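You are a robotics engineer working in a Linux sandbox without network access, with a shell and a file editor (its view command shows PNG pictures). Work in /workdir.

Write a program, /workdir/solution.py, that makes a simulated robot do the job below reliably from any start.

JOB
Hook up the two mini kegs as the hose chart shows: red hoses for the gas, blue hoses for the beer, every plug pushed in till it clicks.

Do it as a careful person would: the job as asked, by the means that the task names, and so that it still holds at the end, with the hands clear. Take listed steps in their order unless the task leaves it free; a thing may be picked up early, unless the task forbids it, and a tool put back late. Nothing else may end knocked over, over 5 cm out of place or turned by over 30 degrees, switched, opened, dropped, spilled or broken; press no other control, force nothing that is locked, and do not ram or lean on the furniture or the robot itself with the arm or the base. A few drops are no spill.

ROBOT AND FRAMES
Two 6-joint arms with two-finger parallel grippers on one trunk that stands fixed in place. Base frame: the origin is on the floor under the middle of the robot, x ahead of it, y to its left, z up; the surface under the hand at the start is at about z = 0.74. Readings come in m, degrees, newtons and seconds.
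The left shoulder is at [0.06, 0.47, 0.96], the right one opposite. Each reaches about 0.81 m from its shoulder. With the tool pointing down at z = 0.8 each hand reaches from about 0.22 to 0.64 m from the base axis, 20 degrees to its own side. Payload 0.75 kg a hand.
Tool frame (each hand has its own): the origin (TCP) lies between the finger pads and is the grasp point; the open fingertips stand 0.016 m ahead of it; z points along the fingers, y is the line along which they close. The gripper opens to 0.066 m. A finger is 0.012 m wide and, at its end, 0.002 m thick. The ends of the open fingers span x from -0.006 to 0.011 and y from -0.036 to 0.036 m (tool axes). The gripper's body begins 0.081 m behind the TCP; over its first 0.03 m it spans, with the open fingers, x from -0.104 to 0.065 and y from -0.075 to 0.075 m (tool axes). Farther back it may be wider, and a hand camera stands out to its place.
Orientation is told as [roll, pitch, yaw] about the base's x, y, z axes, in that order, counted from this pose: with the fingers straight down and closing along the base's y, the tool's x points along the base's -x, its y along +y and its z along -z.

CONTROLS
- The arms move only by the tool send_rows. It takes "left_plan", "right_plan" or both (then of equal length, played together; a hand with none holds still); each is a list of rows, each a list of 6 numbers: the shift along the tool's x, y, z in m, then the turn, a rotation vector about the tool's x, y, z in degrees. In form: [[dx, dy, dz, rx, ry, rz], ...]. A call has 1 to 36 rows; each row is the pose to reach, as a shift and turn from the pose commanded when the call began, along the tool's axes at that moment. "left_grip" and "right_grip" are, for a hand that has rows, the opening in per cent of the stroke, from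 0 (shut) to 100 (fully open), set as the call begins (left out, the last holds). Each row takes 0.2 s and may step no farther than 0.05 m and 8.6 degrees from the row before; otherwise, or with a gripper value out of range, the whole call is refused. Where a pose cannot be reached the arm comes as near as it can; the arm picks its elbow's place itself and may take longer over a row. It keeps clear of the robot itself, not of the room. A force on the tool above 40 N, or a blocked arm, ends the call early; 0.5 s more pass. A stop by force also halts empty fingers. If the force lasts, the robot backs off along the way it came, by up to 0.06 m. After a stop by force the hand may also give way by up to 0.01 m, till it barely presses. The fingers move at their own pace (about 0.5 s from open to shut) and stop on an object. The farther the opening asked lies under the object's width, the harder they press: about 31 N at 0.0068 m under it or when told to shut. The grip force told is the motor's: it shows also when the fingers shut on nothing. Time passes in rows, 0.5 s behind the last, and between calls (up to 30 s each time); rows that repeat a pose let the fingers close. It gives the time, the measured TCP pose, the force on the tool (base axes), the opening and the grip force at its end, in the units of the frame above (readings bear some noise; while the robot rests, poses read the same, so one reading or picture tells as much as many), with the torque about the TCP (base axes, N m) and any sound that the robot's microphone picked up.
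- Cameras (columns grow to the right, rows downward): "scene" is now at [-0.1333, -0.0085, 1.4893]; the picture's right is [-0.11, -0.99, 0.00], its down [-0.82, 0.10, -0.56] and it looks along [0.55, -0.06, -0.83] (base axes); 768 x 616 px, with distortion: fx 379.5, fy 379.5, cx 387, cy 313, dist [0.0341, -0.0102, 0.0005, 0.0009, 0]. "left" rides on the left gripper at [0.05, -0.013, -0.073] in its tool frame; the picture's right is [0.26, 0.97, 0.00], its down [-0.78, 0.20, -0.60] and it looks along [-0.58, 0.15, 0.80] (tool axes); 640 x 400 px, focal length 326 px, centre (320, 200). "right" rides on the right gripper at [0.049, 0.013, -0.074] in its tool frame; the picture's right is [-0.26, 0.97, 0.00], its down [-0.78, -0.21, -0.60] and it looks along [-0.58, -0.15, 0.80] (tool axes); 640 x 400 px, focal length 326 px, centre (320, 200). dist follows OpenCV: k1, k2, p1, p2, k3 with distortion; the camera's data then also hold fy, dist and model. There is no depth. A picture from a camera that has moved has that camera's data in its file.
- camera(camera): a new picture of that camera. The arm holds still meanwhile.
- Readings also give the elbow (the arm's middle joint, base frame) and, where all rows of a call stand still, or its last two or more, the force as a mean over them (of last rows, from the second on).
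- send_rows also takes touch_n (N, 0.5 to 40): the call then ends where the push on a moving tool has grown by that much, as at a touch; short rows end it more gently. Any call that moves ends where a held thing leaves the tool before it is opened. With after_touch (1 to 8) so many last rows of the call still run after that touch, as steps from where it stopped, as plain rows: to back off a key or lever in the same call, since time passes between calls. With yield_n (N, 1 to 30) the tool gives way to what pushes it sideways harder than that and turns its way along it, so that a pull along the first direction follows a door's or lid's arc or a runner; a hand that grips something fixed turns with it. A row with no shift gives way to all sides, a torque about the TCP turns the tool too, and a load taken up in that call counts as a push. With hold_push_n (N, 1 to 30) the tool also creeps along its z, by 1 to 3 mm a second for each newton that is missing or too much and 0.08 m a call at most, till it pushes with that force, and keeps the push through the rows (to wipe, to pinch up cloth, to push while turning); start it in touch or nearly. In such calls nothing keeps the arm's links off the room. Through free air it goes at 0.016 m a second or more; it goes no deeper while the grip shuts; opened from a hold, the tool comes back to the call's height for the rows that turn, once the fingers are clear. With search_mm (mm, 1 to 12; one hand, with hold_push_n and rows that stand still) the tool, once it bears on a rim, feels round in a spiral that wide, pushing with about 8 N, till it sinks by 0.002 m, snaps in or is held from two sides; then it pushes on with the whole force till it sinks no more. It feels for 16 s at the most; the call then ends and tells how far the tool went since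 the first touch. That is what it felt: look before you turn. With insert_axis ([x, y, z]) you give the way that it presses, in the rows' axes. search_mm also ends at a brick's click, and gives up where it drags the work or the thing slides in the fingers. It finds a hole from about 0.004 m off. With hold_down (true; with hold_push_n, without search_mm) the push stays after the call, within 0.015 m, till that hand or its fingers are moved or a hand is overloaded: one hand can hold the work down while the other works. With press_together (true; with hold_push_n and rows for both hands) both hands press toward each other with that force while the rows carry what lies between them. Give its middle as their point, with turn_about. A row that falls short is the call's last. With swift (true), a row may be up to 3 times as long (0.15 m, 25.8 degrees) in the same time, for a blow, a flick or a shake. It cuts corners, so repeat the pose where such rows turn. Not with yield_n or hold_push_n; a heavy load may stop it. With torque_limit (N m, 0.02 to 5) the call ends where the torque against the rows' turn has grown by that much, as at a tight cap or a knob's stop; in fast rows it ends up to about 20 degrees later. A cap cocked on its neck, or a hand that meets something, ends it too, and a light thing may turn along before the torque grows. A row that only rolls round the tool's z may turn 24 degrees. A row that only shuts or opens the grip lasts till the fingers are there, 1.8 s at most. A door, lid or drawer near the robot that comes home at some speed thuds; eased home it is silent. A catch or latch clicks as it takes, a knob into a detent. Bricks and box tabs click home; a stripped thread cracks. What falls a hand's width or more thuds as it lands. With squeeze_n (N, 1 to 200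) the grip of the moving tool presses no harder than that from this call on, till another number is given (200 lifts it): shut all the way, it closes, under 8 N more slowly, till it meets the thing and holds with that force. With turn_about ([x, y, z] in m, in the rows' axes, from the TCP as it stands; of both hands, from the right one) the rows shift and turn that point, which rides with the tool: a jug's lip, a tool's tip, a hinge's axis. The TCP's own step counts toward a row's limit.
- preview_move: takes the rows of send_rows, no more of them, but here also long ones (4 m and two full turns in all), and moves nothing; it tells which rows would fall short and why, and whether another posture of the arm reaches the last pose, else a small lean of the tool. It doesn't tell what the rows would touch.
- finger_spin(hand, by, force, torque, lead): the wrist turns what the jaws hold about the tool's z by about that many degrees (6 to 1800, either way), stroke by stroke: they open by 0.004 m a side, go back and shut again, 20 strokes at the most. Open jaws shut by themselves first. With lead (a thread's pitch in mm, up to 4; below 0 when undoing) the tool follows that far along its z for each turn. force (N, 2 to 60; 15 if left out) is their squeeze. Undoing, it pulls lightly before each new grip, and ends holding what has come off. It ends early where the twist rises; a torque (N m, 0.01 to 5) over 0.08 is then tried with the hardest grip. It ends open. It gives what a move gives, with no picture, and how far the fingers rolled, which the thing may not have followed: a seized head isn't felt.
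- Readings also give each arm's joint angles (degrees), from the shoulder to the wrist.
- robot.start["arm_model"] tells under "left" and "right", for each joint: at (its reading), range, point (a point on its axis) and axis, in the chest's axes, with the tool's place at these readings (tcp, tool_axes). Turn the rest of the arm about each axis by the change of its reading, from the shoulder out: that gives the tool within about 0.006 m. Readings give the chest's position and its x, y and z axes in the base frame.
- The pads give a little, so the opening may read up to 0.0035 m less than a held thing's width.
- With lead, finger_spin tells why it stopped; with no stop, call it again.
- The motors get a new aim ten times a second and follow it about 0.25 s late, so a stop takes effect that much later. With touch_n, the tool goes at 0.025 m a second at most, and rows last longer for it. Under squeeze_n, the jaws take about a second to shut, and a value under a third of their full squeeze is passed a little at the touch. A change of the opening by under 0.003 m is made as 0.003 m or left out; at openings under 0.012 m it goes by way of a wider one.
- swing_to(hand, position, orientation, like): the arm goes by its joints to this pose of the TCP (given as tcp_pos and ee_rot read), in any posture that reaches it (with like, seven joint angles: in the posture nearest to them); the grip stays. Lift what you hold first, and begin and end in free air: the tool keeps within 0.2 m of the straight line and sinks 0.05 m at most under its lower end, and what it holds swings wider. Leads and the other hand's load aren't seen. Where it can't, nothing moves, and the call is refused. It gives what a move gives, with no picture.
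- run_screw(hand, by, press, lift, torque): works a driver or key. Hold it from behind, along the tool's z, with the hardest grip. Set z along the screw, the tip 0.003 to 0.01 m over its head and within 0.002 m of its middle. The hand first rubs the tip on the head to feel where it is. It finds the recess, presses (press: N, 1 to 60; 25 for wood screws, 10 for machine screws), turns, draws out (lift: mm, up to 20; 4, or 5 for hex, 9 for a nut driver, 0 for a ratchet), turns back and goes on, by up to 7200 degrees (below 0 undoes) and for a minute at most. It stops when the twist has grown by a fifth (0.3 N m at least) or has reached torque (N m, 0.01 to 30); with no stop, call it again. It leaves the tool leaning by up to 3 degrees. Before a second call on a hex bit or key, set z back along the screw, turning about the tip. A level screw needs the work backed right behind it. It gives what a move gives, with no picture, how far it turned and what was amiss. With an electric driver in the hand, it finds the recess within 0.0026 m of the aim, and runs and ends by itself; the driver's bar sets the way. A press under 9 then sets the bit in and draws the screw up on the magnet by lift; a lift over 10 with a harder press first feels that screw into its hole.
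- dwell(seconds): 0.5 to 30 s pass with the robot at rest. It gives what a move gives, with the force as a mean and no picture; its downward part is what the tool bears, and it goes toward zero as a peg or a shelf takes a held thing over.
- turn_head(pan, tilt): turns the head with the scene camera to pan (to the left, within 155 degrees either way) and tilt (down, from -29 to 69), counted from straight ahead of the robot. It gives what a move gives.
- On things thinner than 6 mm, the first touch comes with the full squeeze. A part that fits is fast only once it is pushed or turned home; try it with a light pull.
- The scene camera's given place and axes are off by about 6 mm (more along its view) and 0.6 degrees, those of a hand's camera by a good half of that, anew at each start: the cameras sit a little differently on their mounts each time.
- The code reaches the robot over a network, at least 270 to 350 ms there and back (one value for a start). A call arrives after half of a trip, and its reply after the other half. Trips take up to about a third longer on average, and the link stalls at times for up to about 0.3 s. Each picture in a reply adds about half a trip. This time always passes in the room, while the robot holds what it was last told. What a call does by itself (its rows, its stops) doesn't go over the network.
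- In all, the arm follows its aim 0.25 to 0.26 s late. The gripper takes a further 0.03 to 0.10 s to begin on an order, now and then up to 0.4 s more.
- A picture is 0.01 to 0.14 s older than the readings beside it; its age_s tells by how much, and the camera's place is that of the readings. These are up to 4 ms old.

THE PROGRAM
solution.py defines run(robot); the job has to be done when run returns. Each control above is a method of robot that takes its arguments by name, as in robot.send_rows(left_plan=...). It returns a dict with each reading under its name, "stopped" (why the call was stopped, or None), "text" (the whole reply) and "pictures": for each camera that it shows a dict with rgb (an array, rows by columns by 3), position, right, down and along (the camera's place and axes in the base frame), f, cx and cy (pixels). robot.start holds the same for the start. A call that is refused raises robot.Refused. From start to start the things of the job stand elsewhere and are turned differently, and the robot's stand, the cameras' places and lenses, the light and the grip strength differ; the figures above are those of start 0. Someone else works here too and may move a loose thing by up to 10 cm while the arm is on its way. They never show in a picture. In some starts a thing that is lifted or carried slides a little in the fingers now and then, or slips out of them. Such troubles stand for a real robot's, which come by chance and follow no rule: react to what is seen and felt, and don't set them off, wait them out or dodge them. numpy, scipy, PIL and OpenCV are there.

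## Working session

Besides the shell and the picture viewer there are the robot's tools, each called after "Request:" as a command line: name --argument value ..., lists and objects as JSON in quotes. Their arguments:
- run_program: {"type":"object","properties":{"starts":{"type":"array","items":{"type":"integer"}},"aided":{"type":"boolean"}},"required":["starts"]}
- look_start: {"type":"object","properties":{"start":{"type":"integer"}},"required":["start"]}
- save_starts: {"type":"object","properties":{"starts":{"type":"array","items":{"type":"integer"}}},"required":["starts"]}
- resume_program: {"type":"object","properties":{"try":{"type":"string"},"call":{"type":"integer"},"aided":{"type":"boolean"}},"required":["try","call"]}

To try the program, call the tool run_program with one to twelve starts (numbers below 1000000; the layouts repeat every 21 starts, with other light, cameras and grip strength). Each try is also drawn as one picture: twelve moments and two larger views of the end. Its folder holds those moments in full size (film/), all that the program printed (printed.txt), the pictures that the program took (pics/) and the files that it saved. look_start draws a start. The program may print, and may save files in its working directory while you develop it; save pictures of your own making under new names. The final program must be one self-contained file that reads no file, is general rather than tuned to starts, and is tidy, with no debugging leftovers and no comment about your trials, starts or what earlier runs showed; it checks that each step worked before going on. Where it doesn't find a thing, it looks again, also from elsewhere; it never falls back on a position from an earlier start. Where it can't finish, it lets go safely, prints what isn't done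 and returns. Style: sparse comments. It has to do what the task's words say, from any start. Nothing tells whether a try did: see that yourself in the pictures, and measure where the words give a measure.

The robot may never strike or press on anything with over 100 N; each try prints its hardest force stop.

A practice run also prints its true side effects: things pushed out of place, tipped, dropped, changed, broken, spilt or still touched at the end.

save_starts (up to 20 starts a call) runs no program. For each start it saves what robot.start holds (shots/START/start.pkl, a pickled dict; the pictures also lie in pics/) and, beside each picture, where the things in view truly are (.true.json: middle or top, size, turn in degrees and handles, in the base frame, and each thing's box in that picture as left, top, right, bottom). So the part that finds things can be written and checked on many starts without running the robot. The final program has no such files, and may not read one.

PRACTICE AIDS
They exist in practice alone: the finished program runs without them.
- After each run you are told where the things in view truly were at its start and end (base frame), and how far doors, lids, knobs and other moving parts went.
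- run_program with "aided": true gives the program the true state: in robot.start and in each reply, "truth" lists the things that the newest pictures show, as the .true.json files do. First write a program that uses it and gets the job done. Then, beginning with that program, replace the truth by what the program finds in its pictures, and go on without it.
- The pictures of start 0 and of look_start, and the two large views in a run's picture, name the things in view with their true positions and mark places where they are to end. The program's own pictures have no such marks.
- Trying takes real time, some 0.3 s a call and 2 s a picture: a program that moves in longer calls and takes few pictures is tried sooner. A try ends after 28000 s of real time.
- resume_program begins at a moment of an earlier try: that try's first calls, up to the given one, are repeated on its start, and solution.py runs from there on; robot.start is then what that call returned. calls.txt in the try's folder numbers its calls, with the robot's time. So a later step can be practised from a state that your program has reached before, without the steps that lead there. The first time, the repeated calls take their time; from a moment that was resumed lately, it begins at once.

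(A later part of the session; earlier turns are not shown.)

```bash
cd /workdir/dev; sed -n 331,760p p_job.py
```

```text
            tip = self.sockets[anchor] * [1, 1, 0] + min(radius, norm(way)) * unit(way) + (BENCH + height) * UP
            pose = holding(self.held, tip, turn @ R)
            options.append((room.cost(*pose, 0.05) + short / 10 - 10 * height + 10 * abs(radius - 0.27), pose))
        cost, pose = min(options, key=first)
        self.log('stand up', cost, angle(-pose[1] @ self.held.axis, UP))  #D
        if cost < 12:
            self.travel(arm, pose)
            self.spy()  #D

    def plant(self, arm, spot):
        """Lifts the hose till its far plug dangles, and sets that plug down beyond the spot, to be dragged there."""
        cost, pose = dangling(arm, self.held, spot)
        self.log('plant', cost, spot.centre)  #D
        if pose is None:
            raise Trouble('the far end of the hose cannot be laid out')
        self.travel(arm, pose)
        arm.send([arm.aim] * 5)
        self.spy()  #D
        p, R = pose
        steps = [p - 0.09 * UP - back * unit(spot.axis * [1, 1, 0]) for back in (0.08, 0.04, 0)]
        arm.nudge(next((step for step in steps if np.isfinite(arm.strain(step, R))), p), R)
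        self.spy()  #D

    def put_down(self, arm):
        arm.relax()
        arm.nudge(arm.pose[0] + 0.03 * UP, arm.pose[1], 0.006)
        room, options = self.room(arm), []
        for wait, plug in self.rests:
            for axis in (plug.axis, unit(plug.axis * [1, 1, 0])):
                cost, _, R = room.grasp(Part(plug.centre, axis), min(held_pitch(self.held), PITCH))
                options.append((wait + cost, R, Part(plug.centre, axis)))
        cost, R, plug = min(options, key=first)
        self.log('put down', cost, plug.centre)  #D
        if not np.isfinite(cost):
            raise Trouble('there is no room to put the plug down')
        R = turn_onto(R @ self.held.axis, plug.axis) @ R
        p = plug.centre - R @ self.held.centre
        self.travel(arm, (p + 0.07 * UP, R))
        arm.nudge(p + 0.008 * UP, R, 0.01)
        self.expected = plug
        self.back_away(arm, 60)

    def drag(self, view, anchor, spots):
        """Pinches the hose of a plug that cannot be seen or taken, and swings it round to a better place."""
        socket, options = self.sockets[anchor], []
        middle = socket * [1, 1, 0] + (BENCH + 0.03) * UP
        radii, ways = np.arange(0.38, 0.15, -0.025), circle(1, 360)[95:266]
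        places = middle + radii[:, None, None] * ways
        gaps = gaps_from(view, self.colour, socket + 0.02 * UP, places.reshape(-1, 3)).reshape(len(radii), -1)
        for i, arm, flip, dip in itertools.product(range(2, len(radii)), self.arms, (0, np.pi), (1.57, 1.1)):
            def pinch(azimuth, radius, height):
                return middle + radius * level(azimuth) + (height - 0.03) * UP, facing(azimuth + flip, dip)

            room, start = self.room(arm), bearing(ways[gaps[i].argmin()])
            grip = pinch(start, radii[i], 0.022)
            cost = (gaps[i].min() + gaps[i - 2].min() - 2 * gaps.min()) / 0.02 - 25 * radii[i] + 3 * (dip < 1.5)
            cost += room.cost(*grip, weight=30) + 50 * (grip[0][0] < 0.26) + 3 * self.tries_at(Part(grip[0], UP), arm)
            for wait, spot in spots[:8] if cost < 40 else []:
                turn = wrapped(bearing(spot.axis) - start)
                turns = np.linspace(0, turn, 2 + int(abs(turn) / 0.2))
                path = [grip, *(pinch(start + t, radii[i] - 0.03, 0.1) for t in turns)]
                path.append(pinch(start + turn, radii[i] - 0.02, 0.035))
                bother = wait + room.cost(*path[-2]) + room.cost(*path[-1]) + abs(turn) + 20 * max(0, 0.35 - abs(turn))
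                options.append((cost + bother, arm, path, spot))
        cost, arm, path, spot = min(options, key=first, default=[np.inf] * 4)
        if gaps.min() > 0.3 or cost > 40:
            raise Trouble('the loose end of a hose was not found')
        self.log('DRAG', arm.side, cost, gaps.min(), path[0][0], path[-1][0])  #D
        self.arm = arm
        self.tried.append((path[0][0], arm))
        self.travel(arm, backed(*path[0], 0.12), grip=100)
        self.spy(arm.side)  #D
        arm.nudge(*path[0])
        self.spy(arm.side)  #D
        arm.grip(0)
        self.log('  pinched', arm.reading('grip_width'))  #D
        if arm.reading('grip_width') < 0.0005:
            raise Trouble('the fingers missed the hose')
        arm.trace([pose for a, b in zip([arm.pose] + path[1:], path[1:]) for pose in between(a, b, 0.015, 4)])
        self.spy()  #D
        self.expected = spot
        self.back_away(arm, 60)

    def depth(self, arm, ring):
        p, R = arm.pose
        return (ring.centre - p - R @ tip_of(self.held)) @ ring.axis

    def enter(self, arm, ring, azimuth):
        """Works the tip into the socket as far as the catch, and gives the ring as last seen; None if it fails."""
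        def over(height, offset=(0, 0)):
            forward = unit(np.cross(level(azimuth + np.pi / 2), ring.axis))
            tip = ring.centre + height * ring.axis + offset[0] * forward + offset[1] * np.cross(ring.axis, forward)
            return holding(self.held, tip, upright(self.held, azimuth, ring.axis))

        clicks = self.clicks
        for offset in AIM_OFFSETS:
            arm.nudge(*over(0.006, offset), 0.005)
            ring = self.sight_ring(arm, ring, 0.005) or ring
            for height in (0.004, 0.001, -0.002):
                if height < 0: pre = (arm.pose[0] - over(0)[0]) @ rot(UP * azimuth) * 1000  #D
                arm.nudge(*over(height, offset))
            if self.depth(arm, ring) < -0.005:
                self.log('  BLOCKED', self.depth(arm, ring) * 1000)  #D
                break
            arm.press(-ring.axis, 10, 3)
            self.log('  try', offset * 1000, 'pre', pre.round(1), 'end', ((arm.pose[0] - over(0)[0]) @ rot(UP * azimuth) * 1000).round(1), arm.reading('wrist_force'))  #D
            if 0.0028 < self.depth(arm, ring) < 0.006:
                arm.press(-ring.axis, 13, 2)
            arm.relax()
            self.check_hold(arm)
            self.log('  depth', self.depth(arm, ring) * 1000)  #D
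            if 0.0045 < self.depth(arm, ring) < 0.015 or self.clicks > clicks:
                return ring
            arm.nudge(arm.pose[0] + (0.009 + self.depth(arm, ring)) * ring.axis, arm.pose[1], 0.003)
        arm.nudge(arm.pose[0] + 0.03 * ring.axis, arm.pose[1], 0.006)
        return None

    def straighten(self, arm, ring, azimuth, held):
        """Stands the plug upright about the part of its stem that is in the socket."""
        p, R = arm.pose
        deep = self.depth(arm, ring) / 2
        tip = p + R @ (tip_of(self.held) - deep * self.held.axis) - deep * ring.axis
        self.log('  lean', (np.degrees(-R @ self.held.axis - ring.axis) @ rot(UP * azimuth)).round(1), 'hole', ((tip - ring.centre) @ rot(UP * azimuth) * 1000).round(1))  #D
        if norm(np.cross(tip - ring.centre, ring.axis)) > 0.0065:
            raise Trouble('the plug is beside its socket')
        arm.nudge(*holding(held, tip, upright(held, azimuth, ring.axis)))

    def push_home(self, arm, ring, azimuth):
        """Presses the plug in till it clicks, and takes it anew whenever it sits low or askew in the fingers."""
        clicks = self.clicks
        for force, sway in ((16, 0), (18, 2.5), (20, 4), (24, 2), (24, 4), (28, 3)):
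            if jutting(self.held) < 0.017 or abs(held_pitch(self.held) - self.pitch) > 10:
                self.log('  regrip')  #D
                higher = hold_at(self.pitch)._replace(centre=GRASP_POINT + 0.002 * hold_at(self.pitch).axis)
                arm.grip(40)
                self.straighten(arm, ring, azimuth, higher)
                arm.grip(0)
                self.held = higher
                self.check_hold(arm)
            self.straighten(arm, ring, azimuth, self.held)
            p0 = arm.pose[0]  #D
            arm.press(-ring.axis, force, 3, sway)
            self.log('  push', force, ((arm.pose[0] - p0) @ rot(UP * azimuth) * 1000).round(1), arm.reading('wrist_force'))  #D
            if self.clicks > clicks:
                return
            arm.relax()
            self.check_hold(arm)
        raise Trouble('the plug does not click')

    def plug_in(self, arm, name, far_end):
        socket, clicks = self.sockets[name], self.clicks
        dislike = fouling(far_end - socket)
        for _ in range(3):
            self.shift = np.zeros(3)
            costs = self.room(arm).insertion(socket, self.held) + dislike
            ring = self.sight_socket(arm, name, AZIMUTHS[costs.argmin()], far_end)
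            self.spy()  #D
            self.need_good_hold()
            costs = self.room(arm).insertion(ring.centre, self.held) + dislike
            azimuth = AZIMUTHS[costs.argmin()]
            self.log('insert', name, arm.side, 'cost', costs.min(), 'az', np.degrees(azimuth))  #D
            if costs.min() > 25:
                raise Trouble(f'there is no room for the hand at {name}')
            ring = self.approach(arm, ring, azimuth)
            ring = ring and self.enter(arm, ring, azimuth)
            if ring:
                break
            self.log('NOT ENTERED')  #D
            dislike += 3 * np.exp(-((AZIMUTHS - azimuth) / 0.2) ** 2)
        else:
            raise Trouble(f'the plug does not go into {name}')
        self.spy()  #D
        if self.clicks == clicks:
            self.push_home(arm, ring, azimuth)
        self.filled.add(name)
        self.log('SEATED', name)  #D
        self.back_away(arm, 45, 0.03)
        self.slip_out(arm)
        self.spy()  #D

    # Choosing what to do

    def spots(self, view, socket, partner):
        """Places where the loose end of a hose in this socket could wait, as (cost, plug), best first."""
        place, goal = self.sockets[socket], self.sockets[partner]
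        free = ndimage.distance_transform_edt(cv2.blur(np.maximum(*view.colour.values()), (3, 3)) < 0.3)
        plugs = [plug for colour in view.colour for plug in self.bench_plugs(view, colour) if plug.score > 0.8]
        rooms = [self.room(arm) for arm in self.arms]
        costs = [min(room.best_pitch(goal)[1] + fouling(place - goal)) for room in rooms]
        reach = 0.33 if place[2] > 0.86 else 0.375

        def lying(turn, radius):
            way = -level(np.radians(turn))
            return Part(place * [1, 1, 0] + radius * way + (BENCH + 0.013) * UP, nose_down(way, place))

        options = []
        for turn, radius in itertools.product((-68, -58, -48, -38, -26, 26, 38, 48, 58, 68), (reach, reach - 0.03)):
            plug = lying(turn, radius)
            if not self.sockets['tap STOUT'][1] < plug.centre[1] < self.sockets['regulator OUT'][1] + 0.1:
                continue
            cost = min((cost + np.mean([min(room.grasp(lying(turn + miss, radius))[0], 20) for miss in (-7, 0, 7)])
                        for room, cost in zip(rooms, costs) if cost < 20), default=np.inf)
            cost += ((abs(turn) - 50) / 20) ** 2 + 10 * (reach - radius) + max(0, (0.34 - plug.centre[0]) / 0.04) ** 2
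            cost += 2 * (plug.axis[1] * (goal - place)[1] < 0 and 'OUT' not in socket + partner)
            clearance = sample(free, view.project(plug.centre[None]))[0] * view.depth(plug.centre) / view.f
            cost += max(0, 1 - clearance / 0.03)
            cost += sum(3 * max(0, 1 - norm(other.centre - plug.centre) / 0.08) for other in plugs)
            options.append((cost, plug))
        return sorted(options, key=first)

    def crowding(self, view, plug):
        """How much hose lies where the fingers would come down beside a plug."""
        side = unit(np.cross(UP, plug.axis))
        places = np.array([plug.centre + s * plug.axis + t * side for s in (-0.008, 0, 0.008)
                           for t in (-0.024, -0.019, 0.019, 0.024)])
        return sample(np.maximum(*view.colour.values()), view.project(places)).mean()

    def first_end(self, ends):
        """Takes any loose hose and plugs it into one of the two sockets."""
        for view in self.overviews():
            plugs = [Part(centre, unit(axis * [1, 1, 0]), score) for centre, axis, score in self.bench_plugs(view)]
            cost, arm, plug, name, spot = min(self.openings(view, plugs, ends), key=first, default=[np.inf] * 5)
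            if np.isfinite(cost):
                break
        else:
            raise Trouble(f'no loose {self.colour} hose was found within reach')
        self.log('FIRST', name, arm.side, 'cost', cost, plug.centre, plug.axis, 'crowd', self.crowding(view, plug), 'spot', spot.centre)  #D
        self.expected, self.others = spot, plugs
        self.pitch = self.room(arm).best_pitch(self.sockets[name])[0]
        # Should the plug have to be put down again, it goes farther out, which draws its hose straight.
        way = np.array([0, np.copysign(1, plug.axis[1]), 0])
        x = np.clip(plug.centre[0] - 0.08 * plug.axis[0], 0.3, self.sockets['splitter IN'][0] - 0.15)
        y = np.clip(plug.centre[1] + way[1] * np.array([0.14, 0.07, 0]), self.sockets['tap STOUT'][1] - 0.08,
                    self.sockets['regulator OUT'][1] + 0.1)
        self.rests = [(1.5 * i, Part(np.array([x, y[i], BENCH + 0.009]), way)) for i in range(3)]
        self.pick(arm, plug, None, plugs)
        self.plant(arm, spot)
        self.plug_in(arm, name, spot.centre)

    def openings(self, view, plugs, ends):
        """The ways to begin with a hose, as (cost, arm, plug, socket, spot for its other end)."""
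        for name, partner in (ends, ends[::-1]):
            spots = self.spots(view, name, partner)
            for arm in self.arms:
                room = self.room(arm)
                pitch, reach = room.best_pitch(self.sockets[name])
                if not np.isfinite(reach.min()):
                    continue
                ways = [(wait + min(reach + fouling(spot.axis)) + dangling(arm, hold_at(pitch - 3), spot)[0], spot)
                        for wait, spot in spots if wait < spots[0][0] + 10]
                for plug in plugs:
                    cost = room.grasp(plug)[0] + 12 * self.crowding(view, plug) + 2 * ('keg' in name)
                    cost += 30 * max(0, 0.95 - plug.score) + 3 * self.tries_at(plug, arm)
                    for bother, spot in ways:
                        yield cost + bother + 5 * (plug.axis[1] * spot.axis[1] > 0), arm, plug, name, spot

    def second_end(self, anchor, name):
        """Plugs in the other end, or moves it first to where an arm that reaches the socket can take it."""
        for view in self.overviews():
            plugs = self.bench_plugs(view)
            plug = self.free_end(view, plugs, anchor)
            if plug is not None:
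                break
        self.expected, self.others = None, [other for other in plugs if other is not plug and other.score > 0.85]
        self.rests = self.spots(view, anchor, name)[:8]
        options = []
        if plug is not None:
            heading, outward = unit(np.array([plug.axis, plug.centre - self.sockets[anchor]]) * [1, 1, 0])
            way = unit(np.copysign(2, heading @ outward) * heading + outward)
            plug = Part(plug.centre, nose_down(way, self.sockets[anchor]))
            holds = [self.room(arm).best_pitch(self.sockets[name]) for arm in self.arms]
            easiest = min(costs.min() for _, costs in holds)
            for arm, (pitch, costs) in zip(self.arms, holds):
                cost = self.room(arm, self.anchored(anchor, plug)).grasp(plug, pitch)[0] + 4 * self.tries_at(plug, arm)
                options.append((cost + min(costs.min() - easiest, 9), costs.min() < max(18, easiest + 1), arm, pitch))
        cost, reaches, arm, self.pitch = min(options, key=first, default=(np.inf, False, None, PITCH))
        if plug is not None: self.log('SECOND', name, arm.side, 'cost', cost, reaches, plug.centre)  #D
        if cost > 15 + 5 * self.drags:
            self.drags += 1
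            self.drag(view, anchor, self.rests)
            return
        self.pick(arm, plug, anchor, plugs)
        if reaches:
            self.stand_up(arm, anchor)
            self.plug_in(arm, name, self.sockets[anchor])

    def clear_hands(self):
        """Lays down what a hand still holds, and parks both arms."""
        for attempt in range(3):
            try:
                if self.held is not None and self.arm.reading('grip_width') > 0.004 and attempt < 2:
                    self.put_down(self.arm)
                elif self.arm is not None:
                    self.back_away(self.arm, 60)
            except Trouble as trouble:
                print('Trying again:', trouble)
                self.log('TROUBLE in recovery', trouble)  #D
        for arm in self.arms:
            self.park(arm)
        self.shift = np.zeros(3)

    def prepare(self):
        """Finds the sockets, and eases a keg back off any hose that it stands on, as the hose would drag it along."""
        view = self.survey()
        for names in (SOCKETS[4:6], SOCKETS[6:8]):
            keg = home = np.mean([self.sockets[name] for name in names], 0)
            depth = 0.005
            while depth < 0.06 and norm(keg - home) < KEG_LEEWAY - 0.004 and stands_on_hose(view, keg):
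                try:
                    self.shove(home, depth)
                except Trouble as trouble:
                    print('Trying again:', trouble)
                    self.log('TROUBLE', trouble)  #D
                self.clear_hands()
                view = self.survey()
                keg = np.mean([self.sockets[name] for name in names], 0)
                depth += min(0.013, KEG_LEEWAY - norm(keg - home))
                self.log('keg', keg - home, stands_on_hose(view, keg))  #D

    def shove(self, keg, depth):
        """Pushes low on a keg's wall with the open fingertips, this far beyond where the wall stood at first."""
        options = []
        for arm, azimuth, dip in itertools.product(self.arms, (0, -0.15, 0.15, -0.3, 0.3), (0.55, 0.7, 0.85)):
            R = facing(azimuth, dip)
            wall = keg * [1, 1, 0] - 0.06 * level(azimuth) + (BENCH + 0.06) * UP - 0.016 * R[:, 2]
            cost = self.room(arm).cost(wall - 0.05 * level(azimuth), R) + 10 * abs(azimuth) + dip
            options.append((cost, arm, wall, level(azimuth), R))
        cost, arm, wall, way, R = min(options, key=first)
        self.log('SHOVE', arm.side, cost, wall, way, R[:, 2], depth)  #D
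        if cost > 12:
            raise Trouble('there is no room to ease a keg off a hose')
        self.arm = arm
        self.travel(arm, (wall - 0.05 * way + 0.05 * UP, R), grip=100)
        arm.nudge(wall - 0.03 * way, R)
        self.spy(arm.side)  #D
        arm.nudge(wall + depth * way, R, 0.003)
        self.log('  shoved', arm.pose[0] - wall, arm.reading('wrist_force'))  #D
        self.spy()  #D
        self.back_away(arm, 100)

    def connect(self, colour, *ends):
        self.colour, self.tried, self.drags = colour, [], 0
        for _ in range(14):
            todo = [name for name in ends if name not in self.filled]
            try:
                self.clear_hands()
                if not todo:
                    return
                if len(todo) == 2:
                    self.first_end(ends)
                else:
                    self.second_end(ends[ends[0] == todo[0]], todo[0])
            except Trouble as trouble:
                print('Trying again:', trouble)
                self.log('TROUBLE', trouble)  #D
                self.troubles = getattr(self, 'troubles', 0) + 1  #D
                self.spy()  #D
                if self.troubles >= STOP: raise RuntimeError  #D
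        self.clear_hands()
        if not self.filled.issuperset(ends):
            raise Trouble(f'the hose from {ends[0]} to {ends[1]} could not be connected')


def run(robot):
    job = Job(robot)
    try:
        for arm in job.arms:
            job.calibrate(arm)
            job.park(arm)
        job.prepare()
        if STOP == 0: return  #D
        for hose in HOSES:
            job.connect(*hose)
    except Trouble as trouble:
        print('Giving up:', trouble)
    job.look('scene')  #D
    missing = [name for name in SOCKETS if name not in job.filled]
    print('Not plugged in: ' + ', '.join(missing) if missing else 'All five hoses are plugged in.')
```

```bash
cd /workdir/dev; cat p_base.py p_arm.py p_room.py
```

```text
"""Hooks up two mini kegs: three red gas hoses and two blue beer hoses, as on the hose chart."""
import itertools
from collections import namedtuple

import cv2
import numpy as np
from scipy import ndimage
from scipy.spatial.transform import Rotation

UP = np.array([0.0, 0.0, 1.0])
TOOL_DOWN = np.diag([-1.0, 1.0, -1.0])
BENCH, SPLITTER_TOP, KEG_TOP = 0.74, 0.822, 0.923
KEG_SPAN = 0.028
SOCKETS = ('regulator OUT', 'splitter IN', 'splitter PALE', 'splitter STOUT', 'pale keg GAS', 'pale keg BEER',
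           'stout keg GAS', 'stout keg BEER', 'tap PALE', 'tap STOUT')
HOSES = (('blue', 'tap PALE', 'pale keg BEER'), ('blue', 'tap STOUT', 'stout keg BEER'),
         ('red', 'splitter PALE', 'pale keg GAS'), ('red', 'splitter STOUT', 'stout keg GAS'),
         ('red', 'regulator OUT', 'splitter IN'))
HOSE_LENGTH = 0.43

# A plug (its axis points to the tip) or a socket's ring (its axis points up), and how well it fits the picture.
Part = namedtuple('Part', 'centre axis score', defaults=[1.0])


class Trouble(Exception):
    """A step did not work."""


def first(option):
    return option[0]


def norm(v):
    return np.linalg.norm(v, axis=-1)


def unit(v):
    v = np.asarray(v, float)
    return v / np.maximum(norm(v), 1e-12)[..., None]


def rot(vector):
    return cv2.Rodrigues(np.asarray(vector, float))[0]


def rotvec(R):
    return Rotation.from_matrix(R).as_rotvec()


def angle(a, b):
    return np.degrees(np.arccos(np.clip(np.sum(unit(a) * unit(b), -1), -1, 1)))


def turn_onto(a, b):
    return rot(unit(np.cross(a, b)) * np.radians(angle(a, b)))


def level(azimuth):
    return np.array([np.cos(azimuth), np.sin(azimuth), 0.0])


def bearing(v):
    return np.arctan2(v[1], v[0])


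def wrapped(radians):
    return (radians + np.pi) % (2 * np.pi) - np.pi


def across(d):
    a = unit(np.cross(d, UP if abs(d[2]) < 0.9 else [1.0, 0, 0]))
    return a, np.cross(d, a)


# ---------------------------------------------------------------- arms

JOINTS = [0, 1, 3, 4, 5, 6]
STIFFNESS = np.array([160.0, 220.0, 370.0, 35.0, 105.0, 12.0])


def between(a, b, step, degrees):
    """Even steps from one pose to another."""
    shift, turn = b[0] - a[0], rotvec(b[1] @ a[1].T)
    n = int(max(norm(shift) / step, np.degrees(norm(turn)) / degrees)) + 1
    return [(a[0] + shift * t, rot(turn * t) @ a[1]) for t in np.arange(1, n + 1) / n]


class Arm:
    """Kinematics and motion of one arm. It keeps track of the pose that was last commanded."""

    def __init__(self, job, side):
        self.job, self.side = job, side
        start = job.robot.start
        model = start['arm_model'][side]
        at = np.radians(model['at'])[JOINTS]
        self.range = np.radians(model['range'])[JOINTS]
        points = np.array(model['point'])[JOINTS] + start['chest position']
        axes = unit(model['axis'])[JOINTS]
        tcp = np.array(model['tcp']) + start['chest position']
        self.shoulder = points[1]
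        upper, fore = points[2] - points[1], points[4] - points[2]
        self.lengths = norm(upper), norm(fore), norm(tcp - points[4])
        out = unit((points[4] - points[1]) * [1, 1, 0])
        side_axis = np.cross(UP, out)
        self.signs = np.sign([axes[0] @ UP, axes[1] @ side_axis, axes[2] @ side_axis, axes[3] @ fore,
                              axes[4] @ side_axis, axes[5] @ (tcp - points[4])])
        self.zero = np.zeros(6)
        self.zero = at - self.joints_for(tcp, Rotation.from_matrix(np.transpose(model['tool_axes'])).as_matrix())
        self.aim, self.aim_known = self.pose, False
        self.left = 1 if side == 'left' else -1
        self.eye = (start['pictures'][side]['position'] - self.pose[0]) @ self.pose[1]

    def chain(self, q):
        """Joint places, joint axes and the tool's pose."""
        a = (q - self.zero) * self.signs
        X, Y = np.eye(3)[:2]
        base = rot(UP * a[0])
        upper = base @ rot(Y * a[1])
        fore = upper @ rot(Y * a[2])
        roll = fore @ rot(X * a[3])
        hand = roll @ rot(Y * a[4]) @ rot(X * a[5])
        elbow = self.shoulder + upper[:, 0] * self.lengths[0]
        wrist = elbow + fore[:, 0] * self.lengths[1]
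        places = np.array([self.shoulder, self.shoulder, elbow, wrist, wrist, wrist])
        axes = np.array([UP, base[:, 1], base[:, 1], fore[:, 0], roll[:, 1], hand[:, 0]]) * self.signs[:, None]
        return places, axes, wrist + hand[:, 0] * self.lengths[2], hand[:, ::-1] * [-1, 1, 1]

    def pose_for(self, q):
        return self.chain(q)[2:]

    def joints_for(self, p, R):
        """The elbow-up, wrist-down solution, or None out of reach."""
        l1, l2, l3 = self.lengths
        w = p - R[:, 2] * l3 - self.shoulder
        d = norm(w)
        if not 0.1 < d < l1 + l2:
            return None
        yaw = np.arctan2(w[1], w[0])
        lift = -np.arctan2(w[2], np.hypot(w[0], w[1])) - np.arccos((l1 * l1 + d * d - l2 * l2) / (2 * l1 * d))
        bend = np.pi - np.arccos((l1 * l1 + l2 * l2 - d * d) / (2 * l1 * l2))
        M = (rot(UP * yaw) @ rot([0, lift + bend, 0])).T @ (R * [-1, 1, 1])[:, ::-1]
        wrist = np.arctan2(M[1, 0], -M[2, 0]), np.arccos(np.clip(M[0, 0], -1, 1)), np.arctan2(M[0, 1], M[0, 2])
        return np.r_[yaw, lift, bend, wrist] * self.signs + self.zero

    def jacobian(self, q):
        places, axes, p, _ = self.chain(q)
        return np.cross(axes, p - places).T

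    def reading(self, name):
        return self.job.state[f'{self.side}_{name}']

    @property
    def pose(self):
        turn = Rotation.from_euler('xyz', self.reading('ee_rot'), degrees=True).as_matrix()
        return np.array(self.reading('tcp_pos'), float), turn @ TOOL_DOWN

    @property
    def q(self):
        q = self.joints_for(*self.pose)
        return np.radians(self.reading('joint angles'))[JOINTS] if q is None else q

    def slack(self, q):
        """Middle and half width of the band in which a joint's aim can move while friction holds the joint."""
        reach = norm((self.pose_for(q)[0] - self.shoulder)[:2])
        middle = np.array([0, -2.6 * reach, -0.35, 0, 0, 0]) * self.signs
        return np.radians(middle), np.radians([0.17, 0.25 + 1.5 * reach, 0.42, 0.22, 0.3, 0.22])

    def strain(self, p, R):
        """How awkward a pose is: 0 well within reach, infinite out of it."""
        q = self.joints_for(p, R)
        if q is None:
            return np.inf
        spare = np.degrees(np.r_[np.minimum(q - self.range[:, 0], self.range[:, 1] - q), (q - self.zero)[[2, 4]]])
        least, ample = np.array([[2, 1.5, 2, 2, 2, 2, 16, 9], [10, 5, 5, 10, 10, 12, 50, 30]])
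        return np.inf if (spare < least).any() else 3 * np.sum(np.clip((ample - spare) / (ample - least), 0, 1) ** 2)

    def swing(self, p, R):
        orientation = Rotation.from_matrix(R @ TOOL_DOWN).as_euler('xyz', degrees=True)
        reply = self.job.call('swing_to', hand=self.side, position=list(p), orientation=list(orientation))
        self.aim, self.aim_known = (np.array(p, float), R), not reply['stopped']

    def send(self, aims, grip=None):
        aims = [pose for a, b in zip([self.aim] + aims, aims) for pose in between(a, b, 0.048, 8.3)]
        for i in range(0, len(aims), 36):
            p0, R0 = self.aim
            order = {f'{self.side}_plan': [[*R0.T @ (p - p0), *np.degrees(rotvec(R0.T @ R))] for p, R in aims[i:i + 36]]}
            if grip is not None:
                order[f'{self.side}_grip'] = grip
            reply = self.job.call('send_rows', **order)
            self.aim = aims[i:i + 36][-1]
            stop = reply['stopped'] or next((reply[key] for key in reply if 'out of reach' in key), None)
            if stop:
                self.aim, self.aim_known = self.pose, False
                raise Trouble(f'the {self.side} arm was stopped: {stop}')

    def grip(self, opening):
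        self.send([self.aim] * 3, opening)

    def solve(self, p, R):
        q = self.joints_for(p, R)
        if q is None:
            raise Trouble(f"a place is out of the {self.side} arm's reach")
        return q

    def trace(self, poses, grip=None):
        """Moves through the poses, leading each joint's aim past the friction that holds the joint back."""
        q, aims = self.q, []
        lead = self.solve(*self.aim) - q
        for pose in poses:
            goal = self.solve(*pose)
            middle, half = self.slack(goal)
            share = np.clip(np.abs(goal - q) / np.radians(0.06), 0, 1)
            lead = lead + share * (middle + half * np.sign(goal - q) - lead)
            aims.append(self.pose_for(goal + lead))
            q = goal
        self.send(aims + aims[-1:] * 2, grip)

    def nudge(self, p, R, step=0.02, grip=None):
        self.trace(between(self.pose, (p, R), step, 4), grip)

    def sweep(self, p, R):
        """The poses on a straight line of the joints from here to there."""
        a, b = self.q, self.solve(p, R)
        n = int(max(norm(p - self.pose[0]) / 0.025, np.degrees(np.abs(b - a).max()) / 5)) + 1
        return [self.pose_for(a + (b - a) * t) for t in np.arange(1, n + 1) / n]

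    def press(self, down, force, turns, sway=0):
        """Pushes along a direction while a small sideways force and a lean circle round, so that nothing wedges."""
        q, (p, R) = self.q, self.pose
        middle, half = self.slack(q)
        sink = self.solve(p + 0.002 * down, R) - q
        friction = middle + 0.5 * half * np.clip(sink / np.radians(0.1), -1, 1)
        phi = np.arange(8 * turns + 1)[:, None] * np.pi / 4
        a, b = across(down)
        ways = np.clip(np.minimum(1.5 * phi / phi[-1], phi[::-1]), 0, 1) * (np.cos(phi) * a + np.sin(phi) * b)
        aims = []
        for way in ways:
            lean = rot(np.cross(way, down) * np.radians(sway))
            goal = self.solve(p + 0.022 * down - lean @ (0.02 * down), lean @ R)
            aims.append(self.pose_for(goal + friction + (force * down + 3.5 * way) @ self.jacobian(q) / STIFFNESS))
        self.send(aims)

    def relax(self):
        rest = self.pose_for(self.q + self.slack(self.q)[0])
        self.send(between(self.aim, rest, 0.01, 4) + [rest] * 2)


# ---------------------------------------------------------------- planning

# The hand as boxes in tool axes (x from, x to, y from, y to, z from, z to): fingers, rail, camera, mount, wrist.
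HAND = 0.001 * np.array([(-9, 15, -19, 19, -12, 13), (-17, 23, -28, 28, -35, -12), (-28, 30, -45, 45, -81, -35),
                         (-23, 23, -75, 75, -105, -81), (23, 66, -27, 1, -100, -62), (-96, -23, -21, 21, -135, -90),
                         (-105, -96, -21, 21, -125, -110), (-40, 40, -42, 42, -245, -105)]).reshape(-1, 3, 2)
HAND_CORNERS = np.array([corner for box in HAND[2:] for corner in itertools.product(*box)])
FINGER_ENDS = np.array([[x, y, 0.016] for x in (-0.002, 0.008) for y in (-0.017, 0.017)])
LUMP = np.array([-0.09, 0, -0.115])
GRASP_POINT = np.array([0.002, 0, 0.009])
PITCH = 43  # A held plug's angle from the tool's x towards its z.
AZIMUTHS = np.radians(np.arange(-104, 105, 4))


def beads(radius, *points):
    """Balls (x, y, z, radius) along a line of points."""
    rows = [np.linspace(a, b, int(norm(b - a) / radius) + 2) for a, b in zip(points, points[1:])]
    return np.pad(np.vstack(rows), ((0, 0), (0, 1)), constant_values=radius)


def hose_beads(a, b):
    """Balls along the likely course of a hose between two plugs."""
    t = np.linspace(0, 1, 30)[:, None]
    start, end = a.centre - 0.02 * a.axis, b.centre - 0.02 * b.axis
    curves = [(1 - t) ** 2 * (1 + 2 * t) * start + t ** 2 * (3 - 2 * t) * end
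              - 3 * h * t * (1 - t) * ((1 - t) * a.axis + t * b.axis) for h in np.arange(0.04, 0.3, 0.02)]
    curve = min(curves, key=lambda c: abs(norm(np.diff(c, axis=0)).sum() - HOSE_LENGTH))
    return np.pad(curve, ((0, 0), (0, 1)), constant_values=0.004)


def seated(socket):
    return Part(socket + 0.0145 * UP, -UP)


def equipment_beads(sockets, filled):
    outlet, inlet, _, last, *kegs, pale, stout = [sockets[name] for name in SOCKETS]
    rows = [beads(0.018, outlet + [0, -0.005, -0.018], outlet + [0, 0.05, -0.018], outlet + [-0.02, 0.05, -0.018]),
            beads(0.02, outlet + [0, 0.04, -0.03], outlet + [0, 0.04, -0.15])]
    rows += [beads(0.019, inlet + [0, 0.012, -z], last + [0, -0.012, -z]) for z in (0.018, 0.055)]
    for gas, beer in (kegs[:2], kegs[2:]):
        middle = (gas + beer) / 2
        rows += [beads(0.017, gas - 0.015 * UP, beer - 0.015 * UP), beads(0.066, middle - 0.078 * UP, middle - 0.18 * UP)]
    rows += [beads(0.02, pale + [x, 0.02, -z], stout + [x, -0.02, -z])
             for x, z in ((0, 0.019), (-0.022, 0.019), (-0.022, 0.06), (-0.022, 0.11))]
    for tap in (pale, stout):
        rows += [beads(0.019, tap + [-0.0725, 0, 0.02], tap + [-0.0725, 0, -0.03]),
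                 beads(0.013, tap + [-0.045, 0, -0.045], tap + [-0.075, 0, -0.045], tap + [-0.09, 0, -0.08])]
    rows += [beads(0.01, sockets[name] + 0.008 * UP, sockets[name] + 0.03 * UP) for name in filled]
    return np.vstack(rows)


class Room:
    """What one arm has to keep clear of: the equipment, the robot's own front, and if it can the hoses."""

    def __init__(self, arm, hard, hoses, shift):
        self.arm = arm
        own = [beads(0.03, np.array([0.143, -0.56, z]), np.array([0.143, 0.56, z])) for z in (0.79, 0.842)]
        self.hard, self.hoses = np.vstack([hard + [*shift, 0], *own]), [hose + [*shift, 0] for hose in hoses]
        self.boxes = HAND.copy()
        self.boxes[:, 1] = np.sort(HAND[:, 1] * arm.left)

    def gap(self, balls, p, R, first_box=0):
        local, boxes = ((balls[:, :3] - p) @ R)[:, None], self.boxes[first_box:]
        out = np.maximum(boxes[..., 0] - local, local - boxes[..., 1])
        return (norm(np.maximum(out, 0)) + np.minimum(out.max(-1), 0) - balls[:, 3:]).min()

    def cost(self, p, R, margin=0.03, first_box=0, weight=12):
        cost = self.arm.strain(p, R)
        if np.isfinite(cost):
            cost += weight * max(0, 1 - self.gap(self.hard, p, R, first_box) / margin) ** 2
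            cost += sum(0.6 * np.clip(1 - self.gap(hose, p, R, 2) / 0.015, 0, 1.8) ** 2 for hose in self.hoses)
        return cost

    def grasp(self, plug, pitch=PITCH, near=None, leeway=0.3):
        """The best grasp of a plug as (cost, p, R), if possible within the leeway (radians) of a given orientation."""
        centre, axis = plug[:2]
        rear = max(0, -axis[2])
        floor = centre[2] - max(0.009 + 0.01 * rear, 0.003 + TIP * rear)
        top = across(axis)[1] * -1
        best = np.inf, np.inf, None, None
        tilts = [*np.arange(pitch, 30, -4), min(pitch, 20), 8, -10]
        for roll, tilt in itertools.product(np.arange(-180, 180, 12), tilts):
            over = rot(axis * np.radians(roll)) @ top
            z = axis * np.sin(np.radians(tilt)) - over * np.cos(np.radians(tilt))
            y = np.cross(axis, over)
            R = np.column_stack([np.cross(y, z), y, z])
            p = centre - R @ GRASP_POINT
            lift = max(0, floor - 0.0005 - p[2] - (FINGER_ENDS @ R[2]).min())
            if lift > 0.004 * max(over[2], 0) or p[2] + (HAND_CORNERS @ R[2]).min() < floor + 0.002:
                continue
            p = p + over * lift / max(over[2], 0.1)
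            cost = (lift / 0.002) ** 2 + min(((tilt - pitch) / 5) ** 2, 7.5 + abs(tilt - pitch) / 40)
            cost += 0.8 * (1 - over[2]) + 3 * R[2, 1] ** 2
            change = 0 if near is None else (norm(rotvec(R @ near.T)) / leeway) ** 2
            if cost + change < best[0]:
                cost += self.cost(p, R, 0.026, weight=42) + 0.3 * self.cost(*backed(p, R, 0.1), 0.04)
                best = min(best, (cost + change, cost, p, R), key=first)
        return best[1:]

    def insertion(self, socket, held):
        """The cost of plugging in with the hand facing along each of the azimuths."""
        costs = 0.5 * (AZIMUTHS - bearing(socket - self.arm.shoulder)) ** 2
        for i, azimuth in enumerate(AZIMUTHS):
            R = upright(held, azimuth)
            costs[i] += self.cost(*holding(held, socket - 0.009 * UP, R), 0.022, 1)
            if np.isfinite(costs[i]):
                costs[i] += 0.3 * self.cost(*holding(held, socket + 0.01 * UP, R), 0.022, 1)
                costs[i] += 0.3 * min(self.cost(*lookout(socket, azimuth, self.arm, 1)), 8)
        return (costs + ndimage.maximum_filter1d(np.where(np.isfinite(costs), costs, 0), 5)) / 2

    def best_pitch(self, socket):
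        """The pitch to hold a plug at for this socket, and the cost of each azimuth. A flatter hand reaches farther."""
        options = []
        for pitch in (PITCH, PITCH - 4, PITCH - 8):
            costs = self.insertion(socket, hold_at(pitch - 3)) + (PITCH - pitch) ** 2 / 30
            farther = socket + 0.01 * unit((socket - self.arm.shoulder) * [1, 1, 0])
            costs += 6 * np.isinf(self.insertion(farther, hold_at(pitch + 1)))
            options.append((costs.min(), pitch, costs))
            if costs.min() < 3:
                break
        return min(options, key=first)[1:]

    def route(self, poses):
        """The poses, bent upward or towards the robot where they come too close to something."""
        bump = np.sqrt(np.abs(np.sin(np.pi * np.arange(1, len(poses) + 1) / len(poses))))
        options = []
        for back, up in itertools.product((0, 0.05, 0.1), (0, 0.05, 0.1, 0.16)):
            path = [(p + k * np.array([-back, 0, up]), R) for (p, R), k in zip(poses, bump)]
            options.append((np.mean([self.cost(*pose, 0.05) for pose in path]) + 2 * (back + up), path))
            if options[0][0] < 0.1:
                break
        return min(options, key=first)


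def fouling(way):
    """The cost, for each azimuth, of the hand's body pushing aside a hose that arches this way."""
    return np.maximum(0, (np.degrees(np.sign(way[1]) * (bearing(way) - AZIMUTHS)) - 115) / 20) ** 2


def dangling(arm, held, spot):
    """How to hold a hose so that its far plug dangles a little beyond the spot, as (cost, pose)."""
    way, best = unit(spot.axis * [1, 1, 0]), (np.inf, None)
    for short, swing in itertools.product((0, 0.025, 0.055, 0.095, 0.145, 0.2), (0, -0.3, 0.3, -0.6, 0.6)):
        lean, place = rot(UP * swing) @ way, (spot.centre + (0.045 - short) * way) * [1, 1, 0]
        least = 30 * short + (short / 0.05) ** 2 + 2 * lean[0] ** 2 + swing ** 2 + 100 * max(0, 0.305 - place[0])
        for azimuth, cost in zip(AZIMUTHS[::3], (least + 2 * fouling(lean) + 0.5 * AZIMUTHS ** 2)[::3]):
            if cost < best[0]:
                R = rot(np.cross(UP, lean) * np.pi / 4) @ upright(held, azimuth)
                pose = holding(held, place - 0.13 * lean + (BENCH + 0.385) * UP, R)
                best = min(best, (cost + arm.strain(*pose), pose), key=first)
    return best


def backed(p, R, distance):
    return p + R @ [0.2 * distance, 0, -distance], R


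def facing(azimuth, dip):
    """The tool pointing that way and that far below level, with its camera underneath."""
    z = level(azimuth) * np.cos(dip) - UP * np.sin(dip)
    y = level(azimuth + np.pi / 2)
    return np.column_stack([np.cross(y, z), y, z])


def upright(held, azimuth, up=UP):
    R = facing(azimuth, np.radians(held_pitch(held)))
    return turn_onto(R @ held.axis, -up) @ R


def held_pitch(held):
    return np.degrees(np.arctan2(held.axis[2], held.axis[0]))


def hold_at(pitch):
    return Part(GRASP_POINT, np.array([np.cos(np.radians(pitch)), 0, np.sin(np.radians(pitch))]))


def nose_down(way, socket):
    """The axis of a plug on the bench that is tipped forward by its hose, which arches down from the socket."""
    dip = 0.23 + 3 * (socket[2] - SPLITTER_TOP)
    return way * np.cos(dip) - UP * np.sin(dip)


def tip_of(plug):
    return plug.centre + TIP * plug.axis


def jutting(held):
    return (tip_of(held) - FINGER_ENDS[2] * [1, 0, 1]) @ held.axis


def bite(held):
    """How far the fingers' ends reach past the plug's axis."""
    return np.cross(FINGER_ENDS[0] - held.centre, held.axis)[1]


def holding(held, tip, R):
    return tip - R @ tip_of(held), R


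def lookout(socket, azimuth, arm, view):
    """A pose whose camera sees the socket past the fingers and the held plug."""
    slope, aside, distance = ((-0.27, -0.18, 0.22), (-0.24, 0.42, 0.22), (-0.24, 0.45, 0.28), (-0.27, -0.24, 0.28))[view]
    R = facing(azimuth, np.radians(43))
    return socket - R @ ([0.05, -0.013 * arm.left, -0.073] + distance * unit([slope, aside * arm.left, 1])), R


def peeking(arm, held, ring, azimuth, height, beyond, aside=0.0):
    """A pose with the plug upright and this high over the ring, whose camera sees the ring just past the tip."""
    mark = tip_of(held) + beyond * held.axis + [0, aside, 0]
    ray, R = mark - arm.eye, upright(held, azimuth, ring.axis)
    return ring.centre - R @ (mark + ray * (height - beyond) / (ray @ held.axis)), R


def carry_path(start, held, end):
    """Poses between two, such that the hose stays on its side of the hand instead of swinging over it."""
    def described(p, R):
        hose = -R @ held.axis
        azimuth = bearing((turn_onto(hose, UP) @ R)[:, 2])
        return np.r_[p + R @ tip_of(held), azimuth, wrapped(bearing(hose) - azimuth), np.radians(angle(hose, UP))]

    a, b = described(*start), described(*end)
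    if b[5] < 0.35:
        limit = max(abs(a[4]), 2.0)
        b[4] = np.clip(a[4] + a[3] - b[3], -limit, limit)
    n = int(max(norm(b[:3] - a[:3]) / 0.02, np.abs(b[3:] - a[3:]).max() / 0.07)) + 1
    steps = [(x[:3], rot(level(x[3] + x[4] + np.pi / 2) * x[5]) @ upright(held, x[3])) for x in np.linspace(a, b, n + 1)[1:]]
    rest = rotvec(end[1] @ steps[-1][1].T)
    return [holding(held, tip, rot(rest * (i + 1) / n) @ R) for i, (tip, R) in enumerate(steps)]
```

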